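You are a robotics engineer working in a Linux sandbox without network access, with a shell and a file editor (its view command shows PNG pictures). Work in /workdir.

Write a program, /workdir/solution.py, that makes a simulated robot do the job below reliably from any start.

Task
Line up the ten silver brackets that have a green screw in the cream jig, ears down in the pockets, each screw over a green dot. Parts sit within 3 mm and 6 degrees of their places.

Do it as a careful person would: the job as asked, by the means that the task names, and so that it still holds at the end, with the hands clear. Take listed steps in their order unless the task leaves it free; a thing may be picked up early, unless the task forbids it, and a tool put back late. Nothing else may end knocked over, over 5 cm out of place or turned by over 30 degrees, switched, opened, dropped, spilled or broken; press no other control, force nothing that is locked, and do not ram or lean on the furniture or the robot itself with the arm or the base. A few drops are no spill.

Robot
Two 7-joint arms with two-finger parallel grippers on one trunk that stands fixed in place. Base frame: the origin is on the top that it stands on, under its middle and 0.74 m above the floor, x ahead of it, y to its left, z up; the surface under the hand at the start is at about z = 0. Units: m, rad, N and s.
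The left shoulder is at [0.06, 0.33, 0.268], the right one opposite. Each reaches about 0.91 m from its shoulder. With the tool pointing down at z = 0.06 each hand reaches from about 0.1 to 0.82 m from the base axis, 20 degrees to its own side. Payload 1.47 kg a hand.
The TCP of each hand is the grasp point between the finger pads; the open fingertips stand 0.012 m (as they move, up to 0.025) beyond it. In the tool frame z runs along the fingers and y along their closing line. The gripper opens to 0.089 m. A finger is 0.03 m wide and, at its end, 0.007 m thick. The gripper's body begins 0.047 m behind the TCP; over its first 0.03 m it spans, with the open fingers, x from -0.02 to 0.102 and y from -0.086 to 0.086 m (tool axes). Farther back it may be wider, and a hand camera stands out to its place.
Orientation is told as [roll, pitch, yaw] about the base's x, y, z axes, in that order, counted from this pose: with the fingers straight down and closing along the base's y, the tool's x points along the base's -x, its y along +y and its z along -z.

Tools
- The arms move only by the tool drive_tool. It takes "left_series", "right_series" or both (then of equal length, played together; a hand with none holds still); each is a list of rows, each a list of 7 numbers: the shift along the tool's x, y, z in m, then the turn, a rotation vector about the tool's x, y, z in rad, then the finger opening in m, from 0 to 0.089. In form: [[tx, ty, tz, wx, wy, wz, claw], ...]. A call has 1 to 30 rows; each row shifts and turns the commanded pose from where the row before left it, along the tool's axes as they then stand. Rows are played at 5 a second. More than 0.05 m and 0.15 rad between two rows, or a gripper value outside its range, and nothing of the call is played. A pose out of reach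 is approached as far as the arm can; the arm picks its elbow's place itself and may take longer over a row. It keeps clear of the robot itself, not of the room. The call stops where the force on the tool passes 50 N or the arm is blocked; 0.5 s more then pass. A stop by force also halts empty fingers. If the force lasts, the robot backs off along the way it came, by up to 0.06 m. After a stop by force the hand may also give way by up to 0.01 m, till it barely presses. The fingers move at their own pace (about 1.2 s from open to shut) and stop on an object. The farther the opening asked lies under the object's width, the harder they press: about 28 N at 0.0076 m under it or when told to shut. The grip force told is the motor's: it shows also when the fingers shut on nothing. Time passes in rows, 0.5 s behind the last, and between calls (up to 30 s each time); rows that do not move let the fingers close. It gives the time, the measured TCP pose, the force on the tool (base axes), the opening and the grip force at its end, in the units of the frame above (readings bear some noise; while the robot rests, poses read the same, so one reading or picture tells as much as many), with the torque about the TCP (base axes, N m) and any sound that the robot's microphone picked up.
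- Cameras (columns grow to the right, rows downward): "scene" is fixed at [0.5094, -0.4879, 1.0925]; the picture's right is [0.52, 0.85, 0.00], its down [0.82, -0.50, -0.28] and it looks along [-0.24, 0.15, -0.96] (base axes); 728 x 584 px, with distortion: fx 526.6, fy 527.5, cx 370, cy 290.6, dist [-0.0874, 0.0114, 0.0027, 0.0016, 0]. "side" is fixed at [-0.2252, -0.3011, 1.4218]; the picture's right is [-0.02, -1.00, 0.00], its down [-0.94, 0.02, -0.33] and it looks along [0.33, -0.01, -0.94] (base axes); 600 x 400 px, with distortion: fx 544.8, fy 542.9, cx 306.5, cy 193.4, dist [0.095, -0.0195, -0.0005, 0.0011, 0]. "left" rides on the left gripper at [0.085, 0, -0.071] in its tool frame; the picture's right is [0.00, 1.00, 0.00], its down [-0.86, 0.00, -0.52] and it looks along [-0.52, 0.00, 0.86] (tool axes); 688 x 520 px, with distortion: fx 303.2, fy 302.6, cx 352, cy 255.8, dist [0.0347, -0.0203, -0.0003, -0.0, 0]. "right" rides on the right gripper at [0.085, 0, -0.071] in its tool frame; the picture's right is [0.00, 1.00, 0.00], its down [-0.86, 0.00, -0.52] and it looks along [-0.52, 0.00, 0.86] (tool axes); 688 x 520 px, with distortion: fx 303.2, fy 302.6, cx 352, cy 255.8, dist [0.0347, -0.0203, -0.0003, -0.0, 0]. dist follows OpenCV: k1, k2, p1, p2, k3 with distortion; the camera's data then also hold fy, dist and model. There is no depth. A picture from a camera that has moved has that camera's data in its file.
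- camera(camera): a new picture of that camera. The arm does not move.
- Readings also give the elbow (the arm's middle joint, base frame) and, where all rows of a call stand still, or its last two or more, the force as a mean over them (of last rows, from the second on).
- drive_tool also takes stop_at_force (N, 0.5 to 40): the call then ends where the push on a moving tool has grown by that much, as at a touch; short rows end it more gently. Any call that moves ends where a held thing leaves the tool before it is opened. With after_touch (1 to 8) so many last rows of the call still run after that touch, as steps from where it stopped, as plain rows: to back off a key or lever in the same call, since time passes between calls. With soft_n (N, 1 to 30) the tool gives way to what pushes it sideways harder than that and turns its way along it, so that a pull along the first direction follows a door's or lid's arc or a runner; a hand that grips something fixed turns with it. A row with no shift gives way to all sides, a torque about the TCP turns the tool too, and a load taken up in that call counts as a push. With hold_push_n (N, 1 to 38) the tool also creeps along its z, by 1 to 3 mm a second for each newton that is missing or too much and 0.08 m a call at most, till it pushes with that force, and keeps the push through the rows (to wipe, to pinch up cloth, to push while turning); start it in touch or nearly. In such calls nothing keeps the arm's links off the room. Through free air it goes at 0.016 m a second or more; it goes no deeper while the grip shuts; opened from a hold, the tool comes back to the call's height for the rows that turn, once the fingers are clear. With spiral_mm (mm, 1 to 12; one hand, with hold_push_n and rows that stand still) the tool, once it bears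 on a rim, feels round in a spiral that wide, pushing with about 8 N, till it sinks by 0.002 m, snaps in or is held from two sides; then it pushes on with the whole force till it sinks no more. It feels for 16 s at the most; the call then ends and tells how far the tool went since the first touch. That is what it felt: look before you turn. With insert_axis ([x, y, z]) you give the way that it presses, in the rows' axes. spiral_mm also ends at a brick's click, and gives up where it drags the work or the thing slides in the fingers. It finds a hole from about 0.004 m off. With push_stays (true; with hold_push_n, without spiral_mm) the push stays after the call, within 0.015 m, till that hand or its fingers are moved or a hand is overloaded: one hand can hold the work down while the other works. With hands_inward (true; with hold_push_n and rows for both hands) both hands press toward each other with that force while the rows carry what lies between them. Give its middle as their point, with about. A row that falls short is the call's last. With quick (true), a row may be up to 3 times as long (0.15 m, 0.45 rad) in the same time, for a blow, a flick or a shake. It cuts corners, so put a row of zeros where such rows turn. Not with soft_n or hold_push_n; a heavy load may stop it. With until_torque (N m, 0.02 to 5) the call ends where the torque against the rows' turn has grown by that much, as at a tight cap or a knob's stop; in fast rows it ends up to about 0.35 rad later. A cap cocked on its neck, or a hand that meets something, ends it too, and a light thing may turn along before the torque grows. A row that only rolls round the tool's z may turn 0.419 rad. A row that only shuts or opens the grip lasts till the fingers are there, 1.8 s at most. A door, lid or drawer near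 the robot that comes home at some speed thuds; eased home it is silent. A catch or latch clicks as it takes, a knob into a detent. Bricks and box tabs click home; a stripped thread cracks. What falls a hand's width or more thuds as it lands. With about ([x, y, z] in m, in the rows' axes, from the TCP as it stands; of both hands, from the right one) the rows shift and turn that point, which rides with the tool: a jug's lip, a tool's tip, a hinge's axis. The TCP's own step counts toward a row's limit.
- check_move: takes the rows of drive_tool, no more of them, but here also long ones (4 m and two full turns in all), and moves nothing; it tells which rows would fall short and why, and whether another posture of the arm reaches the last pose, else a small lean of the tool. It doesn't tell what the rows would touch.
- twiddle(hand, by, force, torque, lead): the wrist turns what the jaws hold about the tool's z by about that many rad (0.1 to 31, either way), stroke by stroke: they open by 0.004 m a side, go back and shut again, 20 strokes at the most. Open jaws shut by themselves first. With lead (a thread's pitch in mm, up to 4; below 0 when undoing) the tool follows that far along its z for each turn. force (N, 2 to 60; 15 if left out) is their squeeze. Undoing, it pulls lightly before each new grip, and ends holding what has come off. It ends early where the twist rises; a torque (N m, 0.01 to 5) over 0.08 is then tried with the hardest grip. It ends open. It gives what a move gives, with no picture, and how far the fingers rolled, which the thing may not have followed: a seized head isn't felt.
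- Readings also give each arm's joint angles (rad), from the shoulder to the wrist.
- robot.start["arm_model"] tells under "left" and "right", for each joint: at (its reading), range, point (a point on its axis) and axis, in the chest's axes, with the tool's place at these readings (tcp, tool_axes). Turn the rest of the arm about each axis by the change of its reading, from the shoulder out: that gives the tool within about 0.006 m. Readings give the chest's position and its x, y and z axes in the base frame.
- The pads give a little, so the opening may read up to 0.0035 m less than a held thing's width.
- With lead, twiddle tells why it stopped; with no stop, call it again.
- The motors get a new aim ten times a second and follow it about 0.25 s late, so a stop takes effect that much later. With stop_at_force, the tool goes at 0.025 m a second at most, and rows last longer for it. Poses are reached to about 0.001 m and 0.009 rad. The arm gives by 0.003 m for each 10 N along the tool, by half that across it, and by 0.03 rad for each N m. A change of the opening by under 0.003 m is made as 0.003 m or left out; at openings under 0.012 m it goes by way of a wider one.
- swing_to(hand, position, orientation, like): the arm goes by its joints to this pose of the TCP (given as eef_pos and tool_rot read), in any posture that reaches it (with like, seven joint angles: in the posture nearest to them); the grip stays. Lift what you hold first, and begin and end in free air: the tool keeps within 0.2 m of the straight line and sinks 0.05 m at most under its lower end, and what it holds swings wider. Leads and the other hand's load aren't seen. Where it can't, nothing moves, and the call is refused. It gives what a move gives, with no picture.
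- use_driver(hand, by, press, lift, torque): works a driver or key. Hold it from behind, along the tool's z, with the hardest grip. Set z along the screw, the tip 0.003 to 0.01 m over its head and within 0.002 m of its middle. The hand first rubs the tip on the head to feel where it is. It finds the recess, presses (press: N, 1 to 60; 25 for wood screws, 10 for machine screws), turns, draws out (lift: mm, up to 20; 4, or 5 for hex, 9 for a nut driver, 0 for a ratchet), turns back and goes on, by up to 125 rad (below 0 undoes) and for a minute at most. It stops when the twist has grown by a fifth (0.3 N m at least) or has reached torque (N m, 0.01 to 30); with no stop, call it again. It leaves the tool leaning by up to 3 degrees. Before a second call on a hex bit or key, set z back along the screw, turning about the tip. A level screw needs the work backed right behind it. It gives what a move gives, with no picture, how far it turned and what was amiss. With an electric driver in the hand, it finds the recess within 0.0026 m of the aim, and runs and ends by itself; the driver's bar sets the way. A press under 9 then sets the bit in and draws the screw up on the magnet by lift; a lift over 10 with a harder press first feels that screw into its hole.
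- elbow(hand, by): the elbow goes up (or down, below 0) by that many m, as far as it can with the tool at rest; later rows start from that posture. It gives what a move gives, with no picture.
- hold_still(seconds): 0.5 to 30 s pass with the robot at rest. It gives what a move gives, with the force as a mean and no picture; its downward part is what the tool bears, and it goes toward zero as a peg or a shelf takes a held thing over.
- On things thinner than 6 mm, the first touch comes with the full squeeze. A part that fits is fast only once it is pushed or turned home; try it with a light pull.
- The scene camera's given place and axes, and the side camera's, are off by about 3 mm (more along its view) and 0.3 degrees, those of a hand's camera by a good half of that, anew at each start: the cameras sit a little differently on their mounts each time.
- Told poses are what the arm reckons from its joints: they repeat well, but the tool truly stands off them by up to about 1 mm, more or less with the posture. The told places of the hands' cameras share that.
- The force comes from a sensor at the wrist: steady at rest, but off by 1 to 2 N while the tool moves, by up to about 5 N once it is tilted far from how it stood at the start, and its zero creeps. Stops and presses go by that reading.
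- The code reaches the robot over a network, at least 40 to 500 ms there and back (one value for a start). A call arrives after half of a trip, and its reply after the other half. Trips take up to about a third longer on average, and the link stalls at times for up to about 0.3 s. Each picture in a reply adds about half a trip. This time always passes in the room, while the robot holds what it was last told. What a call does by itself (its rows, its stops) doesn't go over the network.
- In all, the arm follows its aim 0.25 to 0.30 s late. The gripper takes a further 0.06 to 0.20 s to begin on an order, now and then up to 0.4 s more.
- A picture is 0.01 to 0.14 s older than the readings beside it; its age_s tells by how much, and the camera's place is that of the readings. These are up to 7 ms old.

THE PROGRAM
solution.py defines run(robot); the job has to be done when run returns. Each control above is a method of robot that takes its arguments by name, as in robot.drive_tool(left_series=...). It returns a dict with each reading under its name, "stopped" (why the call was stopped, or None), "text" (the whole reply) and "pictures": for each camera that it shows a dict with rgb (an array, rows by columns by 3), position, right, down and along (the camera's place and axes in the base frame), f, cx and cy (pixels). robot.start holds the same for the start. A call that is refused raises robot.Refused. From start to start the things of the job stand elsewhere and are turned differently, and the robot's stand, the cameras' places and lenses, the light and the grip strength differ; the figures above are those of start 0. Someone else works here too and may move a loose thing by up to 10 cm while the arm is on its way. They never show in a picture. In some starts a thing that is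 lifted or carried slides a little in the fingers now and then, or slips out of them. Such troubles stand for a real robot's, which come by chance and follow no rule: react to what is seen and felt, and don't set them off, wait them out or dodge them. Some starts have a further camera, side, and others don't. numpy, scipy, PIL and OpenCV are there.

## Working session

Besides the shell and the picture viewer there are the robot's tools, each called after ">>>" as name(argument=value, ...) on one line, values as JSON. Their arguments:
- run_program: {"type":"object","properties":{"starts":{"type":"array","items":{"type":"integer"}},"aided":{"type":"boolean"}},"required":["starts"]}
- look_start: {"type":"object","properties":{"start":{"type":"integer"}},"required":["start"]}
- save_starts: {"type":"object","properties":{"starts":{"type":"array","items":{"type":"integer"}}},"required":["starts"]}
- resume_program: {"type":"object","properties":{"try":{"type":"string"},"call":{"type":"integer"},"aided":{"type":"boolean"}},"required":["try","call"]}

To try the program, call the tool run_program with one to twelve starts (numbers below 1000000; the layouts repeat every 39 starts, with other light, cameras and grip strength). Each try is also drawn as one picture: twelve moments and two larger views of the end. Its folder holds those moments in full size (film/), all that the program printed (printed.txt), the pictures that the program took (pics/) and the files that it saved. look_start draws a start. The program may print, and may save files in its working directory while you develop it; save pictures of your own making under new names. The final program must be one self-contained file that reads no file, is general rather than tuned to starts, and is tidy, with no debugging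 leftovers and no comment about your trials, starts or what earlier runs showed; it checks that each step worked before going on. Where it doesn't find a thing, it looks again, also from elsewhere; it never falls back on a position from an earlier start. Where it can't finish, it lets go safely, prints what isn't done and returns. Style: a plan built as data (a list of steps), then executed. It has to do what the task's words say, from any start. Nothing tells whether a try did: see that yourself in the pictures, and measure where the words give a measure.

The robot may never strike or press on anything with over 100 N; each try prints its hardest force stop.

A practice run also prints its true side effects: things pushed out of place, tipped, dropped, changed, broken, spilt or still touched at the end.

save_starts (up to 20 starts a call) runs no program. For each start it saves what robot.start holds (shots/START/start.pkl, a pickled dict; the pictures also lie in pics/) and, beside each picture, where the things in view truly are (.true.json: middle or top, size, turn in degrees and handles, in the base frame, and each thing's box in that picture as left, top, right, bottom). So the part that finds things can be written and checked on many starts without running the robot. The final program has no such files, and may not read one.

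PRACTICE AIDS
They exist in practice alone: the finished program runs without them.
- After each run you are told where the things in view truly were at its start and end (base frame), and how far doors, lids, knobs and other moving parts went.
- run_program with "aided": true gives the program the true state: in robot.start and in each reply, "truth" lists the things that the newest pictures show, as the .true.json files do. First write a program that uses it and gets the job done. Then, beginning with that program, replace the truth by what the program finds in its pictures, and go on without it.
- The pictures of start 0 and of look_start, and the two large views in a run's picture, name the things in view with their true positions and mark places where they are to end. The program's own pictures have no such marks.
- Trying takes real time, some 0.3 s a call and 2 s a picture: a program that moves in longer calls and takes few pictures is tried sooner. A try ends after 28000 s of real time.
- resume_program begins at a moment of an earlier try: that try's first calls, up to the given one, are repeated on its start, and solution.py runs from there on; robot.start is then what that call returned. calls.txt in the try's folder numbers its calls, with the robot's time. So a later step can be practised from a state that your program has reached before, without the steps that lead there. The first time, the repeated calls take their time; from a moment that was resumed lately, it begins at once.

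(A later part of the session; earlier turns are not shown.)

```bash
cd /workdir && cat src/f_paths.py src/g_rig.py src/h_jig.py
```

```text
# ------------------------------------------------------------ path planning

JOINT_WEIGHTS = np.array([1, 1, 1, 1, 0.7, 0.7, 0.25])
DETOURS = np.random.default_rng(0).normal(size=(50, 7)) * np.linspace(0.05, 0.6, 50)[:, None]
SELF_PAIRS = ((SPHERE_LINK >= 4, SPHERE_LINK <= 1, 0.02),
              (SPHERE_LINK == 6, (SPHERE_LINK >= 2) & (SPHERE_LINK <= 4), 0.015))


def effort(a, b):
    return np.linalg.norm((a - b) * JOINT_WEIGHTS, axis=-1)


def between(a, b, step=0.03):
    return np.linspace(a, b, 2 + int(effort(a, b) / step))


@dataclass
class Planner:
    """Tests and finds paths for one arm while the other stands still."""
    room: Room
    hand: str
    other_arm: np.ndarray
    opening: float
    load: np.ndarray = None  # pose of a held bracket in the tool's frame

    def clearances(self, postures, in_transit=True):
        """For each posture and kind of obstacle: 0 where the gap is only just safe, 1 where it is ample."""
        frames = link_frames(self.hand, postures)
        centres = sphere_centres(frames, self.opening)
        gaps = [(sphere_gaps(centres[:, a], RADII[a], centres[:, b], RADII[b]), least, least + 0.015)
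                for a, b, least in SELF_PAIRS]
        radii, is_tip, far_out = RADII, IS_FINGER, SPHERE_LINK >= 3
        if self.load is not None:
            ears = apply(self.load, BRACKET_SPHERES[:, :3]) @ np.swapaxes(frames[:, 6, :3, :3], 1, 2)
            centres = np.concatenate([centres, ears + frames[:, 6, None, :3, 3]], axis=1)
            radii = np.append(radii, BRACKET_SPHERES[:, 3])
            is_tip, far_out = (np.append(mask, [True] * len(BRACKET_SPHERES)) for mask in (is_tip, far_out))
        padded = radii + np.where(is_tip, 0.026, 0.018) * (np.arange(len(radii)) < len(RADII))
        heights = centres[..., 2] - radii - CLUTTER_HEIGHT
        gaps += [
            (self.room.wall_distance(centres) - radii, 0.018, 0.045),
            (self.room.leaflet_distance(centres) - radii, 0.01, 0.04),
            (heights + 0.008 * is_tip if in_transit else heights[:, ~is_tip], 0, 0.015),
            (sphere_gaps(centres[:, far_out], padded[far_out], BASE_SPHERES[:, :3], BASE_SPHERES[:, 3]), 0, 0.015),
            (sphere_gaps(centres, radii, MAST_SPHERES[:, :3], MAST_SPHERES[:, 3]), 0.003, 0.035),
            (sphere_gaps(centres, radii, self.other_arm[:, :3], self.other_arm[:, 3]), 0.03, 0.05)]
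        return np.column_stack([(values.reshape(len(frames), -1).min(axis=1) - least) / (ample - least)
                                for values, least, ample in gaps])

    def stances(self, tool):
        """Clear postures for a tool pose in free air, and their least clearances."""
        postures = postures_for(self.hand, tool)
        if len(postures) == 0:
            return postures, np.zeros(0)
        clearances = self.clearances(postures).min(axis=1)
        return postures[clearances > 0], clearances[clearances > 0]

    def descents(self, postures, top, bottom, jerkiest=0.12):
        """Least clearance on the straight way down from each posture; negative where it can't be driven."""
        track, reached = follow(self.hand, postures, top, bottom, jerkiest)
        track = track[:, ::-2]
        clearances = self.clearances(track.reshape(-1, 7), in_transit=False).reshape(len(track), -1).min(axis=1)
        return np.where(reached, clearances, -1.0)

    def leg_test(self, start, goal, ample):
        """A test for the legs of a trip, which may only come as close to things as its ends do, and near them."""
        ends = np.array([start, goal])
        at_ends = self.clearances(ends) - 0.1

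        def is_clear(a, b):
            postures = between(a, b)
            near_ends = (at_ends + 2 * ample * effort(postures[:, None], ends)[..., None]).min(axis=1)
            return within_limits(b, 0.02) and (self.clearances(postures) >= np.minimum(near_ends, ample)).all()

        return is_clear

    def route(self, start, goal, random, level_only=False, skip=0):
        """Waypoints from one posture to another, or None. A load is kept low and level if that can be."""
        vias = (start + goal) / 2 + DETOURS
        paths = ([[start, goal]] + [[start, via, goal] for via in vias[within_limits(vias, 0.08)]])[skip:]
        tests = [self.leg_test(start, goal, ample) for ample in (1, 0.5)]
        if self.load is not None:
            for path in filter(None, map(self.levelled, paths)):
                if all(map(tests[1], path, path[1:])):
                    return path
        if level_only:
            return None
        for is_clear, patience in zip(tests, (150, 600)):
            path = next((path for path in paths if all(map(is_clear, path, path[1:]))), None)
            path = path or grown_path(start, goal, is_clear, random, patience)
            if path:
                return path
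        return None

    def levelled(self, path):
        """The path bent so that the load stays as high and as upright as at its ends, or None."""
        postures = np.vstack([between(a, b, 0.35)[:-1] for a, b in zip(path, path[1:])] + [path[-1]])
        first, last = link_frames(self.hand, [path[0], path[-1]])[:, 6] @ self.load
        heights = np.linspace(first[2, 3], last[2, 3], len(postures))
        for _ in range(6):
            loads = link_frames(self.hand, postures)[:, 6] @ self.load
            goals = np.array([flat_pose(*load[:2, 3], height, yaw_of(load)) for load, height in zip(loads, heights)])
            postures, error = step_toward(self.hand, postures, goals @ inverse(self.load))
        postures[0], postures[-1] = path[0], path[-1]
        if error[1:-1].max(initial=0) < 0.002 and effort(postures[1:], postures[:-1]).max() < 0.7:
            return list(postures)
        return None


def grown_path(start, goal, is_clear, random, patience):
    """Two random trees grown toward each other; the path between them is then cut short."""
    trees = [[[start]], [[goal]]]

    def extend(tree, target):
        branch = min(tree, key=lambda path: effort(path[-1], target))
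        share = min(1, 0.5 / max(effort(branch[-1], target), 1e-9))
        step = branch[-1] + share * (target - branch[-1])
        if not is_clear(branch[-1], step):
            return None
        tree.append(branch + [step])
        return tree[-1]

    for turn in range(patience):
        target = start + random.random() * (goal - start) + random.normal(size=7) * random.uniform(0.2, 1.5)
        grown = met = extend(trees[turn % 2], np.clip(target, JOINT_MIN + 0.1, JOINT_MAX - 0.1))
        while met:
            met = extend(trees[1 - turn % 2], grown[-1])
            if met and effort(met[-1], grown[-1]) < 1e-6:
                path = grown + met[-2::-1]
                return cut_short(path[::-1] if turn % 2 else path, is_clear)
    return None


def cut_short(path, is_clear):
    if len(path) <= 2:
        return path
    farthest = next((n for n in range(len(path) - 1, 1, -1) if is_clear(path[0], path[n])), 1)
    return [path[0]] + cut_short(path[farthest:], is_clear)


# ---------------------------------------------------------------- the robot

class Rig:
    """The robot's controls in terms of poses, with its latest readings."""

    def __init__(self, robot):
        self.robot = robot
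        self.readings = robot.start
        self.told_mount = {hand: inverse(self.tool(hand)) @ View.of(robot.start["pictures"][hand]).camera
                           for hand in HANDS}
        self.mount = dict(self.told_mount)
        self.asked_opening = {hand: WIDE_OPEN for hand in HANDS}

    def tool(self, hand):
        turn = Rotation.from_euler("xyz", self.readings[hand + "_tool_rot"]).as_rotvec()
        return pose(self.readings[hand + "_eef_pos"], turn) @ FINGERS_DOWN

    def posture(self, hand):
        return np.array(self.readings[hand + "_joint angles"], float)

    def opening(self, hand):
        return self.readings[hand + "_width"]

    def holds(self, hand):
        """Whether something keeps the fingers from shutting as far as asked."""
        return self.opening(hand) > self.asked_opening[hand] + 0.004

    def settle(self):
        self.readings = self.robot.hold_still(seconds=0.5)

    def spheres(self, hand):
        return arm_spheres(hand, self.posture(hand), self.opening(hand))

    def sight_blockers(self, camera, spheres=None):
        """The robot's spheres that a camera can have in view; its own hand is left out."""
        arms = [self.spheres(hand) for hand in HANDS if hand != camera]
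        if camera in HANDS:
            arms.append((self.spheres(camera) if spheres is None else spheres)[SPHERE_LINK <= 4])
        return np.vstack(arms + [MAST_SPHERES, BASE_SPHERES])

    def view_of(self, camera, picture):
        view = View.of(picture)
        if camera in HANDS:
            view.hand, view.tool, view.opening = camera, self.tool(camera), self.opening(camera)
            view.camera = view.tool @ self.mount[camera]
        view.cover(self.sight_blockers(camera))
        return view

    def look(self, camera):
        self.settle()
        return self.view_of(camera, self.robot.camera(camera=camera)["pictures"][camera])

    def play(self, hand, rows, **options):
        """Play rows for one hand; returns why they were stopped, or None."""
        try:
            self.readings = self.robot.drive_tool(**{hand + "_series": rows}, **options)
        except self.robot.Refused as refusal:
            raise StepFailed(f"a move of the {hand} hand was refused: {refusal}") from refusal
        return self.readings["stopped"]

    def drive(self, hand, goal, stride=0.02, **options):
        """Drive the tool along a straight line to a pose."""
        start = self.tool(hand)
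        distance, angle = gap(start, goal)
        count = min(30, 1 + int(max(distance / stride, angle / 0.1)))
        poses = [blend(start, goal, share) for share in np.linspace(0, 1, count + 1)]
        steps = [inverse(a) @ b for a, b in zip(poses, poses[1:])]
        rows = [[*map(float, step[:3, 3]), *map(float, rotvec_of(step[:3, :3])), self.asked_opening[hand]]
                for step in steps]
        return self.play(hand, rows, **options)

    def set_opening(self, hand, opening):
        if opening != self.asked_opening[hand]:
            self.asked_opening[hand] = opening
            self.play(hand, [[0, 0, 0, 0, 0, 0, opening]])

    def swing(self, hand, posture):
        """Go by the joints to a nearby posture; returns False where that is refused."""
        tool = tool_pose(hand, posture)
        angles = Rotation.from_matrix((tool @ FINGERS_DOWN)[:3, :3]).as_euler("xyz")
        try:
            self.readings = self.robot.swing_to(hand=hand, position=tool[:3, 3].tolist(),
                                                orientation=angles.tolist(), like=posture.tolist())
        except self.robot.Refused:
            return False
        return True


# ------------------------------------------------------------------ the jig

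POCKETS = 10
PITCH = 0.04
JIG_FLOOR = 0.008
DOT_IN_POCKET = np.array([0.0083, 0.0132, 0])
DOT_DIAMETER = 0.01


def pocket_pose(jig, number):
    """Where a bracket lies in a pocket. The jig's frame is a bracket's, midway along the row."""
    return jig @ pose((0, (number - (POCKETS - 1) / 2) * PITCH, 0))


def dot_places(jig):
    return np.array([apply(pocket_pose(jig, number), DOT_IN_POCKET) for number in range(POCKETS)])


def find_dots(view):
    """Pixels of the middles of the round green dots that lie wholly in view on a cream ground."""
    count, labels, boxes, _ = cv2.connectedComponentsWithStats((view.greenness > 0.5).astype(np.uint8))
    around = np.linspace(0, 2 * np.pi, 16, endpoint=False)
    ring = DOT_DIAMETER * np.column_stack([np.cos(around), np.sin(around), 0 * around])
    dots = []
    for label in np.flatnonzero(boxes[1:, cv2.CC_STAT_AREA] >= 6) + 1:
        points = view.on_plane(np.argwhere(labels == label)[:, ::-1], JIG_FLOOR)
        areas = view.pixel_size(points) ** 2
        if not 0.6 < np.sqrt(4 * areas.sum() / np.pi) / DOT_DIAMETER < 1.4:
            continue
        middle = np.average(points, axis=0, weights=areas)
        narrow, wide = np.sqrt(np.linalg.eigvalsh(np.cov(points[:, :2].T, aweights=areas)))
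        ground = view.project(middle + ring)
        if (wide - narrow < 0.5 * np.sqrt(areas.mean()) and view.shows(middle + ring).all()
                and sample(view.not_blue, ground).min() > 0.7 and sample(view.greenness, ground).max() < 0.4):
            dots.append(view.project(middle))
    return np.array(dots).reshape(-1, 2)


def dots_on_floor(view):
    pixels = find_dots(view)
    return pixels, view.on_plane(pixels, JIG_FLOOR) if len(pixels) else np.zeros((0, 3))


def find_jig(views):
    """The jig's pose from its row of ten dots, or None."""
    dots = np.vstack([dots_on_floor(view)[1] for view in views])
    lengths = np.linalg.norm(dots[:, None] - dots, axis=2)
    rows = [np.linspace(dots[a], dots[b], POCKETS)
            for a, b in np.argwhere(np.abs(lengths - (POCKETS - 1) * PITCH) < PITCH / 4)]

    def misses(row):
        return np.minimum(np.linalg.norm(row[:, None] - dots, axis=2).min(axis=1), 0.01)

    row = min(rows, key=lambda row: misses(row).sum(), default=None)
    if row is None or (misses(row) < 0.01).sum() < POCKETS - 3:
        return None

    # The dots lie off the jig's middle line, on the side where less of the jig is left.
    along = unit(row[-1] - row[0])
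    aside = np.linspace(0.05, 0.08, 13)[:, None, None] * np.cross(along, (0, 0, 1))
    one, other = (row + aside).reshape(-1, 3), (row - aside).reshape(-1, 3)
    surplus = sum(((sample(view.not_blue, view.project(one)) - sample(view.not_blue, view.project(other)))
                   * (view.shows(one) & view.shows(other))).sum() for view in views)
    yaw = np.arctan2(along[1], along[0]) + (np.pi / 2 if surplus > 0 else -np.pi / 2)
    return flat_pose(*row.mean(axis=0)[:2], JIG_FLOOR, yaw) @ pose(-DOT_IN_POCKET)


def match_dots(view, jig, within):
    """The dots found in a picture: their pixels, their pocket numbers and how far off they lie."""
    pixels, points = dots_on_floor(view)
    offsets = points[:, None] - dot_places(jig)
    found, numbers = np.nonzero(np.linalg.norm(offsets, axis=2) < within)
    return pixels[found], numbers, offsets[found, numbers]


def calibrate(views, mount, jig):
    """A hand camera's true mount and the jig's pose that explain the dots best, and the misfit in pixels."""
    matches = [match_dots(view, jig, PITCH / 3)[:2] for view in views]
    spread = np.array([0.002] * 3 + [0.003] * 3 + [0.02, 0.02, 0.05])

    def varied(change):
        return mount @ pose(change[:3], change[3:6]), jig @ flat_pose(*change[6:8], 0, change[8])

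    def misfit(change):
        new_mount, new_jig = varied(change)
        dots = dot_places(new_jig)
        return np.concatenate([(view.project(dots[numbers], view.tool @ new_mount) - pixels).ravel()
                               for view, (pixels, numbers) in zip(views, matches)])

    best = least_squares(lambda change: np.concatenate([misfit(change), change / spread]), np.zeros(9),
                         x_scale=spread, loss="soft_l1").x
    return *varied(best), misfit(best)


def refit_jig(view, jig, number):
    """The jig as one picture shows it around a pocket; an arm's own reckoning varies along the row."""
    pixels, numbers, _ = match_dots(view, jig, 0.006)
    near = np.abs(numbers - number) <= 3
    pocket = pocket_pose(jig, number)
    spread = np.array([0.0015, 0.0015, 0.0015, 0.003])

    def varied(change):
        return pocket @ flat_pose(*change) @ inverse(pocket) @ jig

    def misfit(change):
        off = view.project(dot_places(varied(change))[numbers[near]]) - pixels[near]
        return np.append(off.ravel() / 0.4, change / spread)

    return varied(least_squares(misfit, np.zeros(4), x_scale=spread, loss="soft_l1").x)
```

```bash
cd /workdir && cat src/i_bracket.py src/m_mover.py src/n_grips.py
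```

```text
# ------------------------------------------------------ the bracket's shape
# Its frame lies on the ears' underside: x along the bridge, y toward the tab with the screw.

def mirrored(points):
    return np.vstack([points, np.array(points) * (1, -1, 1)])


def outline(corners, heights):
    """Points about every 1.5 mm along a line through corners given in mm, each with the line's direction."""
    corners = 0.001 * np.column_stack([corners, np.full(len(corners), heights)])
    points, directions = [], []
    for a, b in zip(corners, corners[1:]):
        count = max(1, round(np.linalg.norm(b - a) / 0.0015))
        points += [a + (b - a) * (n + 0.5) / count for n in range(count)]
        directions += [unit(b - a)] * count
    return np.stack([points, directions], axis=1)


def hole(x, y, half_length, half_width):
    around = np.linspace(0, 2 * np.pi, 9)
    return outline(np.column_stack([x + half_length * np.cos(around), y + half_width * np.sin(around)]), 0.7)


HALF_TURN = np.diag([-1.0, -1.0, 1.0, 1.0])
HALF_EAR = outline([(51.1, 0), (51.1, 2.9), (53.3, 5), (53.3, 14.1), (52.4, 16), (50, 16.8), (45, 16.7), (42.9, 15.8),
                    (42.2, 13.5), (42.3, 9.5)], 0.8)
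EAR = np.vstack([part * (1, side, 1) for side in (1, -1) for part in (
    HALF_EAR, outline([(40, 8), (35, 7.7)], 0.8), hole(47.85, 11.7, 1.9, 1.9), outline([(32.5, 6)] * 2, (3, 18)))]
    + [hole(41.25, 0, 2, 3.2)])
EDGES = np.vstack([EAR, EAR * (-1, 1, 1)] + [outline(corners, 20) for corners in (
    [(-32, -6), (32, -6)], [(-32, 6), (3, 6)], [(13.5, 6), (32, 6)], [(3.8, 6.5), (3.8, 9.5)],
    [(12.3, 6.5), (12.3, 9.5)])])
SOLID_PARTS = 0.001 * np.array([((-33, -5.2, 19.4), (33, 5.2, 20.2)), ((4.6, 5, 19.4), (11.9, 10.5, 20.2)),
                                ((31.8, -6, 1.5), (33, 6, 19)), ((-33, -6, 1.5), (-31.8, 6, 19)),
                                ((33, -6.5, 0.3), (38.5, 6.5, 0.7)), ((-38.5, -6.5, 0.3), (-33, 6.5, 0.7)),
                                ((44, -9, 0.3), (50, 9, 0.7)), ((-50, -9, 0.3), (-44, 9, 0.7)),
                                ((4, 9.5, 7), (12.5, 10.5, 19))])
EAR_METAL = 0.001 * mirrored([(x, y, 1) for x, y in ((47.5, 15), (44, 12), (51.5, 12), (47.5, 8), (50.5, 7.5),
                                                     (47.5, 3.5), (37, 4.5))])
EAR_GROUND = 0.001 * mirrored([(x, y, 1) for x, y in ((56, 0), (57, 6), (57, 13), (54, 19.5), (47.5, 20.5),
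                                                      (41, 19), (38, 14))])
BRIDGE_METAL = 0.001 * mirrored([(x, 2.5, 20) for x in range(-27, 28, 9)])
BRIDGE_GROUND = 0.001 * mirrored([(x, 10, 20) for x in (-22, -17, 0, 17, 22)])
SILHOUETTE = ((EAR_METAL, EAR_GROUND), (EAR_METAL * (-1, 1, 1), EAR_GROUND * (-1, 1, 1)), (BRIDGE_METAL, BRIDGE_GROUND))
TAB_TOP = 0.001 * np.array([(x, y, 20) for x in (6, 8.3, 10.5) for y in (8, 9)])
SCREW_HEAD = 0.001 * np.array([(8.3 + x, y, 12 + z) for x in (-2, 0, 2) for y in (12.5, 14) for z in (-2, 0, 2)])


def in_sight(view, bracket, points):
    """Which points of a bracket a picture shows, hidden neither by the robot, the bracket itself nor glare."""
    eye, placed = apply(inverse(bracket), view.eye), apply(bracket, points)
    return (view.shows(placed) & (sample(view.glare, view.project(placed)) < 0.5)
            & ~hidden_by_boxes(eye, points + 0.001 * unit(eye - points), SOLID_PARTS))


# -------------------------------------------------------- finding brackets

def spot_brackets(view, room, coarsest=0.0026):
    """Rough poses at which a bracket's silhouette stands out against the blue table."""
    step = 0.002
    cells = room.cells[::4, ::4].reshape(-1, 3)
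    cells = cells[view.shows(cells) & (view.pixel_size(cells) < coarsest) & (room.wall_distance(cells) > 0)]
    if len(cells) == 0:
        return []
    low, high = cells.min(axis=0) - 0.08, cells.max(axis=0) + 0.08
    layers = {}
    for height in (0.001, 0.02):
        points = plane_grid(low, high, step, height)
        layers[height] = np.where(view.shows(points), sample(view.not_blue, view.project(points)), np.nan)
    bridge = layers[0.02] > 0.5
    slender = bridge & ~ndimage.maximum_filter(ndimage.minimum_filter(bridge, 13), 13)
    middles = np.argwhere(slender[33:-33, 33:-33]) + 33

    def mean_metal(turn, points, unseen):
        places = middles[:, None] + np.round(apply(turn, points)[:, :2] / step).astype(int)
        return np.nan_to_num(layers[points[0, 2]][places[..., 0], places[..., 1]], nan=unseen).mean(axis=1)

    yaws = np.arange(48) * np.pi / 48
    contrasts = np.array([[mean_metal(turn, metal, 0.5) - mean_metal(turn, ground, 0.2) for metal, ground in SILHOUETTE]
                          for turn in (flat_pose(0, 0, 0, yaw) for yaw in yaws)])
    scores = np.where(contrasts.min(axis=1) > 0.2, contrasts.mean(axis=1), 0)
    found = []
    while scores.size and scores.max() > 0.5:
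        yaw, middle = np.unravel_index(scores.argmax(), scores.shape)
        found.append(flat_pose(*(low[:2] + step * middles[middle]), 0, yaws[yaw]))
        scores[:, np.linalg.norm(middles - middles[middle], axis=1) * step < 0.025] = 0
    return found


def edge_normals(view, points, directions):
    """Unit normals, in the picture, of edges that run through the points in the given directions."""
    return unit(view.project(points + 1e-4 * directions) - view.project(points))[..., ::-1] * (1, -1)


def fit_bracket(views, guess, ranges, pivot=np.eye(4)):
    """The pose near a guess at which a bracket's edges match the pictures best, and the share of them that do.

    The ranges bound the shifts along and the turns about the axes of a pivot in the bracket's frame.
    """
    sights = [(view, EDGES[in_sight(view, guess, EDGES[:, 0])]) for view in views]
    sights = [(view, apply(inverse(pivot), edges[:, 0]),
               edge_normals(view, apply(guess, edges[:, 0]), edges[:, 1] @ guess[:3, :3].T))
              for view, edges in sights if len(edges) >= 0.3 * len(EDGES)]
    if not sights:
        return guess, 0.0
    origin = guess @ pivot
    levers = [np.linalg.norm(np.delete(sights[0][1], axis, 1), axis=1).max() for axis in range(3)]
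    strides = 2.5 * max(view.pixel_size(guess[:3, 3]) for view, _, _ in sights) / np.array([1, 1, 1, *levers])
    ranges = np.array(ranges, float)
    free = np.eye(6)[ranges > 0] * strides

    def pixels_at(view, points, changes):
        turns = Rotation.from_rotvec(changes[:, 3:]).as_matrix()
        return view.project(apply(origin, points @ np.swapaxes(turns, 1, 2) + changes[:, None, :3]))

    def misfits(change, reach):
        """For all edge points: offset to the nearest edge, its strength, and how each free motion moves them."""
        columns = []
        for view, points, normals in sights:
            here, *moved = pixels_at(view, points, change + np.vstack([np.zeros(6), 0.1 * free]))
            slopes = 10 * ((np.array(moved) - here) * normals).sum(axis=2).T
            columns.append((*view.nearest_edges(here, normals, reach), slopes))
        return map(np.concatenate, zip(*columns))

    def refine(change):
        for reach in (3, 2, 1.5, 1.5):
            offsets, strengths, slopes = misfits(change, reach)
            weights = strengths / (1 + (2 * offsets / reach) ** 2)
            normal = slopes.T @ (slopes * weights[:, None]) + np.eye(len(free))
            change = change + np.linalg.solve(normal, slopes.T @ (weights * offsets)) @ free
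        offsets, strengths, _ = misfits(change, 2.5)
        return np.mean(np.minimum(2 * strengths, 1) / (1 + offsets ** 4)), change

    counts = np.ceil(ranges / strides - 0.01).astype(int)
    if np.prod(2.0 * counts + 1) <= 15000:
        changes = np.stack(np.meshgrid(*[np.arange(-n, n + 1) for n in counts]), axis=-1).reshape(-1, 6) * strides
    else:
        changes = np.random.default_rng(0).uniform(-1, 1, (15000, 6)) * ranges
    scores = np.concatenate([sum(view.edge_strength(pixels_at(view, points, batch), normals).sum(axis=1)
                                 for view, points, normals in sights)
                             for batch in np.array_split(changes, 1 + len(changes) // 1000)])
    support, change = max(map(refine, changes[np.argsort(-scores)[:1 + len(changes) // 600]]), key=lambda fit: fit[0])
    return origin @ pose(change[:3], change[3:]) @ inverse(pivot), support


def tab_sign(view, bracket):
    """Above 0 where the tab and the screw show on the bracket's own +y side, below 0 on the other."""
    def signs_of_tab(side):
        tab, head = (view.project(apply(side, points)) for points in (TAB_TOP, SCREW_HEAD))
        return sample(view.not_blue, tab).mean() + sample(view.greenness, head).max()

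    return signs_of_tab(bracket) - signs_of_tab(bracket @ HALF_TURN)


def shows_screw(view, bracket):
    """True where the green screw shows, False where it plainly is missing, None where the picture can't tell."""
    head = SCREW_HEAD[in_sight(view, bracket, SCREW_HEAD)]
    green = np.sort(sample(view.greenness, view.project(apply(bracket, head))))
    if len(head) >= 4 and green[-3] > 0.5:
        return True
    if len(head) >= 14 and green[-1] < 0.25 and view.pixel_size(bracket[:3, 3]) < 0.001:
        return False
    return None


def is_brass(view, bracket):
    metal = np.vstack([metal for metal, _ in SILHOUETTE])
    red, _, blue = sample(view.smooth, view.project(apply(bracket, metal))).T
    return np.median((red - blue) / (red + blue + 8)) > 0.16


# ------------------------------------------------------- moving and looking

PARKED = np.array([0, -0.96, 0, 2.09, 0, 2.02, 0])
ALL_HEADINGS = np.arange(12) * np.pi / 6


def viewpoint(target, height, heading, slant):
    """Tool pose at a given height whose camera sees a spot of the table at a slant, from the side of the heading."""
    offset = slant * (height + 0.071) - 0.085
    x, y = target[0] + offset * np.cos(heading), target[1] + offset * np.sin(heading)
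    return flat_pose(x, y, height, heading + np.pi) @ FINGERS_DOWN


def posture_cost(postures, clearances):
    """Penalty for postures close to an obstacle, to a joint's end or to an upright upper arm, which steers badly."""
    slack = np.minimum(postures - JOINT_MIN, JOINT_MAX - postures)
    return (1.5 * np.maximum(1 - clearances, 0) + 4 * np.maximum(0.25 - slack, 0).sum(axis=-1)
            + 4 * np.maximum(0.2 - np.abs(postures[:, 1]), 0))


class Mover:
    """Moves one arm at a time along planned paths; the other waits folded above its shoulder."""

    def __init__(self, rig, room):
        self.rig, self.room = rig, room
        self.random = np.random.default_rng(0)
        self.working = None
        self.bumps = 0

    def planner(self, hand, opening=WIDE_OPEN, load=None):
        """A planner for the time when the other arm is parked."""
        return Planner(self.room, hand, arm_spheres(OTHER[hand], PARKED), opening, load)

    def is_near(self, hand, posture, within):
        return np.abs(self.rig.spheres(hand) - arm_spheres(hand, posture, self.rig.opening(hand))).max() < within

    def travel(self, hand, goal, load=None):
        """Swing to a posture in short steps, planning anew where a step is refused or the arm strays."""
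        for attempt in range(5):
            planner = Planner(self.room, hand, self.rig.spheres(OTHER[hand]), self.rig.opening(hand), load)
            path = planner.route(self.rig.posture(hand), goal, self.random, skip=8 * max(attempt - 1, 0))
            if path is None:
                break
            for stop in (stop for a, b in zip(path, path[1:]) for stop in between(a, b, 0.7 / (1 + attempt))[1:]):
                if not self.step(planner, stop):
                    break
            else:
                return
        raise NoWay(f"the {hand} arm found no way to its next posture")

    def step(self, planner, stop):
        """One swing, if the way from where the arm truly stands is clear; returns whether it was made."""
        hand, before = planner.hand, self.rig.posture(planner.hand)
        if not planner.leg_test(before, stop, 0.25)(before, stop) or not self.rig.swing(hand, stop):
            return False
        if planner.load is not None and not self.rig.holds(hand):
            raise StepFailed("the bracket left the fingers on the way")
        if self.rig.readings["stopped"]:
            self.bumps += 1
            self.rig.swing(hand, before)
            raise StepFailed(f"the {hand} arm met something on its way")
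        return True

    def park(self, hand):
        if not self.is_near(hand, PARKED, 0.03):
            self.travel(hand, PARKED)

    def take_turn(self, hand):
        self.park(OTHER[hand])
        self.working = hand

    def look_at(self, target, height, headings=ALL_HEADINGS, hands=HANDS, slant=0.45):
        """A picture of a spot from the viewpoint that is easiest to reach, or None if there is none."""
        choices = []
        for hand in hands:
            planner = self.planner(hand)
            for heading in headings:
                tool = viewpoint(target, height, heading, slant)
                postures, clearances = planner.stances(tool)
                if len(postures) == 0:
                    continue
                costs = effort(postures, self.rig.posture(hand)) + posture_cost(postures, clearances)
                best = postures[costs.argmin()]
                eye = (tool @ self.rig.mount[hand])[:3, 3]
                blockers = self.rig.sight_blockers(hand, arm_spheres(hand, best))
                if not hidden_by_spheres(eye, unit(np.array([[*target[:2], 0]]) - eye), blockers)[0]:
                    choices.append((costs.min() + 2 * (hand != self.working), hand, best))
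        for _, hand, posture in sorted(choices, key=lambda choice: choice[0])[:3]:
            try:
                self.take_turn(hand)
                self.travel(hand, posture)
            except NoWay:
                continue
            self.rig.set_opening(hand, WIDE_OPEN)
            return self.rig.look(hand)
        return None


# -------------------------------------------------------------------- grips

HOVER = 0.045  # height of a bracket's ears while it is carried


@dataclass(eq=False)
class Grip:
    """A way to hold a bracket: the tool's pose in its frame and the openings that go with it."""
    tool: np.ndarray
    width: float
    opening: float
    cost: float


def make_grip(middle, yaw, lean, width, opening, cost):
    """The fingertips reach down to a point, and the hand leans about its closing line."""
    tips = raised(flat_pose(*middle, yaw), FINGER_HALF_WIDTH * abs(np.sin(lean)))
    tool = tips @ FINGERS_DOWN @ pose(rotvec=(0, lean, 0)) @ pose((0, 0, -tip_length(width)))
    return Grip(tool, width, opening, cost + 4 * lean ** 2 + 0.8 * abs(lean))


LEANS = np.radians([0, -15, 15, -30, 30, -45])
GRIPS = sorted(
    [make_grip((0, 0, 0.0045), yaw, lean, 0.066, 0.08, 0)  # by the legs
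     for yaw in (np.pi / 2, -np.pi / 2) for lean in LEANS]
    + [make_grip((x, 0, 0.009), yaw, lean, 0.0116, 0.024, 1.5)  # across the bridge, beside the tab
       for x in (-0.018, 0.029) for yaw in (0, np.pi) for lean in LEANS[:-1]],
    key=lambda grip: grip.cost)


def hover_pose(bracket, grip):
    return raised(bracket @ grip.tool, max(HOVER - bracket[2, 3], 0.03))


def fingers_crowd(tool, opening, points):
    """Whether the open fingers would meet one of the points on their way down to a pose."""
    points = points[np.linalg.norm(points[:, :2] - tool[:2, 3], axis=1) < 0.12]
    local = np.vstack([apply(inverse(raised(tool, height)), points) for height in (0, 0.007, 0.014)])[:, None]
    boxes = finger_boxes(opening)
    return ((local > boxes[:, 0] - 0.001) & (local < boxes[:, 1] + 0.001)).all(axis=2).any()


@dataclass
class Transfer:
    """One carry: who takes the bracket how, from which posture, and to which pocket."""
    cost: float
    hand: str
    grip: Grip
    over_source: np.ndarray
    over_pocket: np.ndarray
    pocket: int
    is_level: bool


class Chooser:
    """Finds the hand, grip and postures for carrying one bracket."""

    def __init__(self, mover, source, obstacles, failed_grips):
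        self.mover, self.source, self.obstacles, self.failed_grips = mover, source, obstacles, failed_grips
        self.known = {}

    def approaches(self, hand, grip, bracket):
        """Postures over a bracket's place from which the hand can go straight down, and their costs."""
        key = (hand, grip, bracket.tobytes())
            planner = self.mover.planner(hand, grip.opening)
            top, bottom = hover_pose(bracket, grip), bracket @ grip.tool
            postures, clearances = planner.stances(top)
            if len(postures):
                stride = 1 + len(postures) // 60
                postures = postures[::stride]
                clearances = np.minimum(clearances[::stride], planner.descents(postures, top, bottom))
            usable = clearances > 0
            self.known[key] = postures[usable], posture_cost(postures[usable], clearances[usable])

    def posture_pairs(self, hand, grip, seat):
        """A few unlike pairs of postures over the bracket and over its seat, with their costs; the cheapest first."""
        starts, start_costs = self.approaches(hand, grip, self.source)
        if len(starts) == 0:
            return
        ends, end_costs = self.approaches(hand, grip, seat)
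        start_costs = (start_costs + 0.2 * effort(starts, self.mover.rig.posture(hand)) + grip.cost
                       + 4 * fingers_crowd(self.source @ grip.tool, grip.opening, self.obstacles)
                       + 2 * self.failed_grips.count(grip))
        costs = start_costs[:, None] + 0.6 * effort(starts[:, None], ends) + end_costs
        for _ in range(3):
            if not np.isfinite(costs).any():
                return
            start, end = np.unravel_index(costs.argmin(), costs.shape)
            yield costs[start, end], starts[start], ends[end]
            costs[np.ix_(effort(starts, starts[start]) < 1, effort(ends, ends[end]) < 1)] = np.inf

    def route(self, hand, grip, start, end, **options):
        planner = self.mover.planner(hand, grip.width, inverse(grip.tool))
        return planner.route(start, end, self.mover.random, **options)

    def cheapest(self, hand, pocket, seat):
        """The cheapest carry by one hand into one pocket, or None. One that can't stay low and level costs more."""
        best = None
        for grip in GRIPS:
            if best and best.cost < grip.cost + 1:
                break
            for cost, start, end in self.posture_pairs(hand, grip, seat):
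                if best and best.cost <= cost:
                    break
                is_level = self.route(hand, grip, start, end, level_only=True) is not None
                if is_level or not best or cost + 8 < best.cost:
                    best = Transfer(cost + 8 * (not is_level), hand, grip, start, end, pocket, is_level)
        return best

    def choose(self, seats):
        """A carry into the first of the seats (hand, pocket, pose) that allows a level one, else any, else None."""
        others = []
        for transfer in filter(None, (self.cheapest(*seat) for seat in seats)):
            if transfer.is_level:
                return transfer
            others.append(transfer)
        return next((transfer for transfer in sorted(others, key=lambda transfer: transfer.cost)
                     if self.route(transfer.hand, transfer.grip, transfer.over_source, transfer.over_pocket)), None)
```

```bash
cd /workdir && cat src/p_job.py src/x_plan.py
```

```text
# ------------------------------------------------------------------ the job

SURVEY_HEIGHT, WIDE_HEIGHT, CLOSE_HEIGHT = 0.34, 0.16, 0.07
STEEP = 0.15  # slant of a look from nearly straight above
TOUCH_FORCE = 6
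GOOD_SUPPORT = 0.55


@dataclass(eq=False)
class Loose:
    """A bracket that is not yet in a pocket."""
    pose: np.ndarray
    grain: float  # pixel size of the picture that its pose comes from
    has_screw: bool = None
    was_checked: bool = False
    failures: int = 0
    failed_grips: list = field(default_factory=list)
    views: list = field(default_factory=list)  # for one that lies tilted or raised: the pictures that show how

    def lies_at(self, other):
        return np.linalg.norm(self.pose[:2, 3] - other[:2, 3]) < 0.012 and abs(self.pose[:3, 0] @ other[:3, 0]) > 0.98

    def update(self, view, found):
        """Take in a new sight of it. Which side has the tab only changes where the picture shows that plainly."""
        if self.pose[:3, 0] @ found[:3, 0] < 0:
            found = found @ HALF_TURN
        sign = tab_sign(view, found)
        if sign < -0.4:
            found, self.pose, self.has_screw = found @ HALF_TURN, self.pose @ HALF_TURN, None
        grain = view.pixel_size(found[:3, 3])
        if grain < 1.3 * self.grain:
            self.pose, self.grain = found, grain
        screw = shows_screw(view, found) if abs(sign) > 0.4 else None
        if screw is not None and (grain < 0.001 or self.has_screw is None):
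            self.has_screw = screw


def is_gone(view, bracket):
    """Whether a picture plainly shows bare table where a part of this bracket should be."""
    parts = [apply(bracket, metal) for metal, _ in SILHOUETTE]
    return view.pixel_size(bracket[:3, 3]) < 0.0018 and any(
        view.shows(part).all() and sample(view.not_blue, view.project(part)).mean() < 0.2 for part in parts)


def is_seated(view, seat):
    """Whether a picture shows a bracket down in a pocket, and not the wrong way round."""
    found, support = fit_bracket([view], seat, (0.003, 0.003, 0.002, 0, 0, 0.03))
    shift, turn = gap(seat, found)
    print("DBG seat", round(support, 2), ((inverse(seat) @ found)[:3, 3] * 1000).round(1), round(turn, 3), round(tab_sign(view, found), 2))
    return support > GOOD_SUPPORT and shift < 0.0025 and turn < 0.04 and tab_sign(view, found) > -0.4


class Job:
    """What is known of the table, and the steps that act on it."""

    def __init__(self, robot):
        self.rig = Rig(robot)
        self.room = Room()
        self.mover = Mover(self.rig, self.room)
        self.survey_views = []
        self.jig = {}  # its pose as each arm reckons it
        self.loose = []
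        self.filled = set()
        self.lost = None  # last known pose of a bracket that has to be looked for

    # ---- seeing

    def observe(self, view):
        """Bring the map and the list of loose brackets up to date with a picture."""
        self.room.add(view)
        seen = []
        for guess in spot_brackets(view, self.room):
            found, support = fit_bracket([view], guess, (0.003, 0.003, 0.002, 0, 0, 0.06))
            if support < GOOD_SUPPORT or is_brass(view, found):
                continue
            bracket = next((known for known in self.loose if known.lies_at(found)), None)
            if bracket is None:
                bracket = Loose(found, np.inf)
                self.loose.append(bracket)
            if not bracket.views:
                bracket.update(view, found)
            seen.append(bracket)
        self.loose = [bracket for bracket in self.loose if bracket in seen or not is_gone(view, bracket.pose)]

    def look_at(self, *where, **how):
        view = self.mover.look_at(*where, **how)
        if view is not None:
            self.observe(view)
        return view

    def map_room(self):
        for camera, picture in self.rig.robot.start["pictures"].items():
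            self.room.add(self.rig.view_of(camera, picture))
        self.room.find_walls_and_leaflets()

    def survey(self):
        """Sweep the hand cameras over the table; a repeated sweep looks from other places."""
        shift = self.mover.random.uniform(-0.12, 0.12, 2) if self.survey_views else np.zeros(2)
        for y in np.arange(0.5 + shift[1], self.room.right + 0.1, -0.22):
            view = self.look_at((self.room.far - 0.44 + shift[0], y), SURVEY_HEIGHT, (np.pi / 2, -np.pi / 2),
                                ["left" if y > 0 else "right"])
            if view is not None:
                self.survey_views.append(view)
        self.room.find_walls_and_leaflets()

    def locate_jig(self):
        self.survey()
        jig = find_jig(self.survey_views) if self.survey_views else None
        if jig is None:
            raise StepFailed("the row of green dots was not found")
        self.jig = dict.fromkeys(HANDS, jig)

    def pockets_from(self, hand):
        """The pockets in their order from this hand's end of the jig."""
        leftward = sorted(range(POCKETS), key=lambda number: self.seat(hand, number)[1, 3])
        return leftward if hand == "right" else leftward[::-1]

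    def seat(self, hand, number):
        return pocket_pose(self.jig[hand], number)

    def calibrate_camera(self, hand):
        """Look at the dots from four sides and work out how the camera truly sits on the hand."""
        target = dot_places(self.jig[hand])[self.pockets_from(hand)[2]]
        views = [self.mover.look_at(target, height, heading + np.array([0, -0.4, 0.4]), [hand])
                 for heading, height in zip(np.arange(4) * np.pi / 2, (CLOSE_HEIGHT, 0.11) * 2)]
        views = [view for view in views if view is not None and len(find_dots(view)) >= 3]
        if len(views) < 3:
            raise StepFailed(f"the {hand} camera saw the dots from too few sides")
        mount, jig, misfit = calibrate(views, self.rig.told_mount[hand], self.jig[hand])
        if np.median(np.abs(misfit)) > 1.5:
            raise StepFailed(f"the dots do not fit the {hand} camera's pictures")
        self.rig.mount[hand], self.jig[hand] = mount, jig
        for view in views:
            view.camera = view.tool @ mount
            self.observe(view)

    def check_screw(self, bracket):
        """Look at a bracket from the side of its tab, or else from above, till it shows whether it has a screw."""
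        for height, turns, slant in ((CLOSE_HEIGHT, (0, -0.5, 0.5), 0.45), (WIDE_HEIGHT, (0, -0.5, 0.5, -1, 1), 0.45),
                                     (0.1, ALL_HEADINGS, STEEP), (WIDE_HEIGHT, ALL_HEADINGS, STEEP)):
            self.look_at(bracket.pose[:3, 3], height, yaw_of(bracket.pose) + np.pi / 2 + np.array(turns), slant=slant)
            if bracket.has_screw is not None or bracket not in self.loose:
                break
        bracket.was_checked = True

    def next_bracket(self):
        """A loose bracket with a green screw: first one that lies astray, then one for the arm that is at work."""
        def order(bracket):
            return (bracket.failures // 2, not bracket.views, self.nearer_hand(bracket) != self.mover.working,
                    np.linalg.norm(bracket.pose[:2, 3] - self.jig["right"][:2, 3]))

        has_swept = False
        while True:
            sure = [bracket for bracket in self.loose if bracket.has_screw]
            unsure = [bracket for bracket in self.loose if bracket.has_screw is None and not bracket.was_checked]
            if len(sure) < POCKETS - len(self.filled) and unsure:
                self.check_screw(min(unsure, key=order))
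            elif sure:
                return min(sure, key=order)
            elif not has_swept:
                self.survey()
                has_swept = True
            else:
                self.loose = [Loose(bracket.pose, bracket.grain) for bracket in self.loose]
                raise StepFailed("no further bracket with a green screw was found")

    @staticmethod
    def nearer_hand(bracket):
        return "left" if bracket.pose[1, 3] > 0 else "right"

    def find_lost(self):
        self.lost = None

    # ---- carrying

    def choose_transfer(self, bracket):
        others = [apply(other.pose, EDGES[:, 0]) for other in self.loose if other is not bracket]
        clutter = self.room.clutter()
        own = (np.abs(apply(inverse(bracket.pose), clutter)[:, :2]) < (0.06, 0.022)).all(axis=1)
        chooser = Chooser(self.mover, bracket.pose, np.vstack(others + [clutter[~own]]), bracket.failed_grips)
        transfer = chooser.choose([(hand, number, self.seat(hand, number))
                                   for hand in (self.nearer_hand(bracket), OTHER[self.nearer_hand(bracket)])
                                   for number in self.pockets_from(hand) if number not in self.filled])
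        if transfer is None:
            raise StepFailed("no hand can carry the bracket to a free pocket")
        return transfer

    def lower(self, hand, goal):
        """Line up over a pose and feel the way down to it; returns how far above it the hand ended."""
        planner = self.mover.planner(hand, self.rig.opening(hand))
        if planner.descents(self.rig.posture(hand), self.rig.tool(hand), goal, jerkiest=0.35)[0] < -0.3:
            raise StepFailed(f"the {hand} arm has no room to go down")
        self.rig.drive(hand, raised(goal, self.rig.tool(hand)[2, 3] - goal[2, 3]))
        self.rig.drive(hand, goal, stride=0.004, stop_at_force=TOUCH_FORCE)
        return self.rig.tool(hand)[2, 3] - goal[2, 3]

    def pick(self, bracket, transfer):
        """Go over a bracket, see how it truly lies, grip it and lift it."""
        hand, grip = transfer.hand, transfer.grip
        self.mover.take_turn(hand)
        self.rig.set_opening(hand, grip.opening)
        self.mover.travel(hand, transfer.over_source)
        planned = bracket.pose
        view = self.rig.look(hand)
        self.observe(view)
        tilt = 0.05 if bracket.views else 0
        found, support = fit_bracket([view] + bracket.views, bracket.pose, (0.004, 0.004, 0.003, tilt, tilt, 0.04))
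        shift, turn = gap(planned, found)
        print("DBG hover", round(support, 2), found[:3, 3].round(4), round(np.degrees(yaw_of(found)), 1), round(shift, 4), round(turn, 2), bracket.has_screw)
        if bracket not in self.loose or support < GOOD_SUPPORT:
            self.lose(bracket, planned)
            raise StepFailed("the bracket is not where it was seen")
        bracket.pose = found
        if not bracket.has_screw or shift > 0.015 or turn > 0.3:
            raise StepFailed("the bracket does not lie as it was seen before")
        bracket.failed_grips.append(grip)
        short = self.lower(hand, found @ grip.tool)
        if short > 0.005:
            raise StepFailed("the fingers touched something on their way down")
        if self.rig.readings["stopped"]:
            self.rig.drive(hand, raised(self.rig.tool(hand), 0.0015))
        self.rig.set_opening(hand, grip.width - 0.009)
        print("DBG grip", round(short, 4), self.rig.opening(hand), self.rig.readings[hand + "_grasp_force"], self.rig.readings[hand + "_ft_force"])
        if not -0.005 < self.rig.opening(hand) - grip.width < 0.003:
            raise StepFailed(f"the fingers shut to {self.rig.opening(hand):.3f} m")
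        self.loose.remove(bracket)

    def lose(self, bracket, last_pose):
        self.loose = [other for other in self.loose if other is not bracket]
        self.lost = last_pose

    def measure_load(self, view, grip):
        """Pose of the held bracket in the tool's frame; it may have slid or turned between the pads."""
        pads, expected = grip.tool @ pose((0, 0, 0.012)), view.tool @ inverse(grip.tool)
        held, support = fit_bracket([view], expected, (0.008, 0.0005, 0.012, 0, 0.35, 0), pads)
        if gap(held, expected)[1] < 0.13:
            held, _ = fit_bracket([view], expected, (0.008, 0.0005, 0.012, 0, 0, 0), pads)
        slide = inverse(pads) @ grip.tool @ inverse(view.tool) @ held @ pads
        print("DBG held", round(support, 2), (slide[:3, 3] * 1000).round(1), np.degrees(rotvec_of(slide[:3, :3])).round(1))
        if support < 0.45 or tab_sign(view, held) < -0.4:
            raise StepFailed("the bracket does not hang in the fingers as it should")
        return inverse(view.tool) @ held

    def move_held(self, hand, goal):
        self.rig.drive(hand, goal)
        self.check_hold(hand)

    def check_hold(self, hand):
        if not self.rig.holds(hand):
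            raise StepFailed("the bracket left the fingers")

    def set_in_pocket(self, transfer):
        """Lower the held bracket till its ears lie on the pocket's floor; if they meet something sooner, aim anew."""
        hand, grip, number = transfer.hand, transfer.grip, transfer.pocket
        for _ in range(3):
            view = self.rig.look(hand)
            self.check_hold(hand)
            load = self.measure_load(view, grip)
            self.jig[hand] = refit_jig(view, self.jig[hand], number)
            short = self.lower(hand, self.seat(hand, number) @ inverse(load))
            print("DBG down", round(short, 4), bool(self.rig.readings["stopped"]), self.rig.readings[hand + "_ft_force"], self.rig.opening(hand))
            self.check_hold(hand)
            if short < 0.004:
                return
            self.move_held(hand, view.tool)
        raise StepFailed("the ears meet something above the pocket's floor")

    def carry(self, bracket, transfer):
        """Take the gripped bracket to its pocket and leave it there. If that fails, it goes back to where it lay."""
        hand, grip = transfer.hand, transfer.grip
        load = inverse(grip.tool)
        try:
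            self.move_held(hand, hover_pose(bracket.pose, grip))
            self.mover.travel(hand, transfer.over_pocket, load)
            self.set_in_pocket(transfer)
        except StepFailed:
            if self.rig.holds(hand):
                with suppress(StepFailed):
                    self.mover.travel(hand, transfer.over_source, load)
            self.lost = self.rig.tool(hand) @ load
            raise
        self.let_go()
        self.rig.set_opening(hand, WIDE_OPEN)
        if not is_seated(self.rig.look(hand), self.seat(hand, transfer.pocket)):
            self.lost = self.seat(hand, transfer.pocket)
            raise StepFailed("the bracket does not show in its pocket")
        self.filled.add(transfer.pocket)

    def fill(self, count):
        """Seat brackets till so many pockets are filled."""
        if self.lost is not None:
            self.find_lost()
        while len(self.filled) < count:
            bracket = self.next_bracket()
            bracket.failures += 1
            transfer = self.choose_transfer(bracket)
            print("DBG", self.rig.readings["time"], transfer.hand, transfer.pocket, transfer.grip.width, np.degrees(np.arcsin(transfer.grip.tool[2, 0])).round(), round(transfer.cost, 1), bracket.pose[:2, 3].round(3))
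            self.pick(bracket, transfer)
            self.carry(bracket, transfer)

    def set_down(self):
        """Lower whatever the working hand still holds till it rests on something, and let go."""
        hand = self.mover.working
        if hand is None:
            return
        tool = self.rig.tool(hand)
        if self.rig.holds(hand) and tool[2, 3] > 0.04:
            self.rig.drive(hand, raised(tool, 0.02 - tool[2, 3]), stride=0.004, stop_at_force=TOUCH_FORCE)
        self.let_go()

    def let_go(self):
        """Open the working hand a little and take it up, clear of the things on the table."""
        hand = self.mover.working
        if self.rig.holds(hand) or self.rig.asked_opening[hand] not in [grip.opening for grip in GRIPS]:
            self.rig.set_opening(hand, min(self.rig.opening(hand) + 0.008, WIDE_OPEN))
        tool = self.rig.tool(hand)
        if tool[2, 3] < CLOSE_HEIGHT - 0.005:
            self.rig.drive(hand, raised(tool, CLOSE_HEIGHT - tool[2, 3]))


# ----------------------------------------------------------------- the plan

@dataclass
class Step:
    name: str
    action: callable
    arguments: tuple = ()
    tries: int = 3


def make_plan(job):
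    return [
        Step("map the table, its walls and the leaflets", job.map_room, tries=1),
        Step("survey the table and find the jig", job.locate_jig),
        *[Step(f"calibrate the {hand} camera", job.calibrate_camera, (hand,)) for hand in HANDS],
        *[Step(f"seat bracket {count} of {POCKETS}", job.fill, (count,), tries=6) for count in range(1, POCKETS + 1)],
        *[Step(f"take the {hand} hand clear", job.mover.park, (hand,)) for hand in HANDS],
    ]


def carry_out(job, step):
    for _ in range(step.tries):
        try:
            step.action(*step.arguments)
            return True
        except StepFailed as failure:
            print(f"{step.name}: {failure}")
            job.set_down()
    return False


def run(robot):
    job = Job(robot)
    plan = make_plan(job)
    for index, step in enumerate(plan):
        if not carry_out(job, step):
            print("Not done:", "; ".join(left.name for left in plan[index:]))
            return
    print("All ten brackets lie in their pockets.")
```

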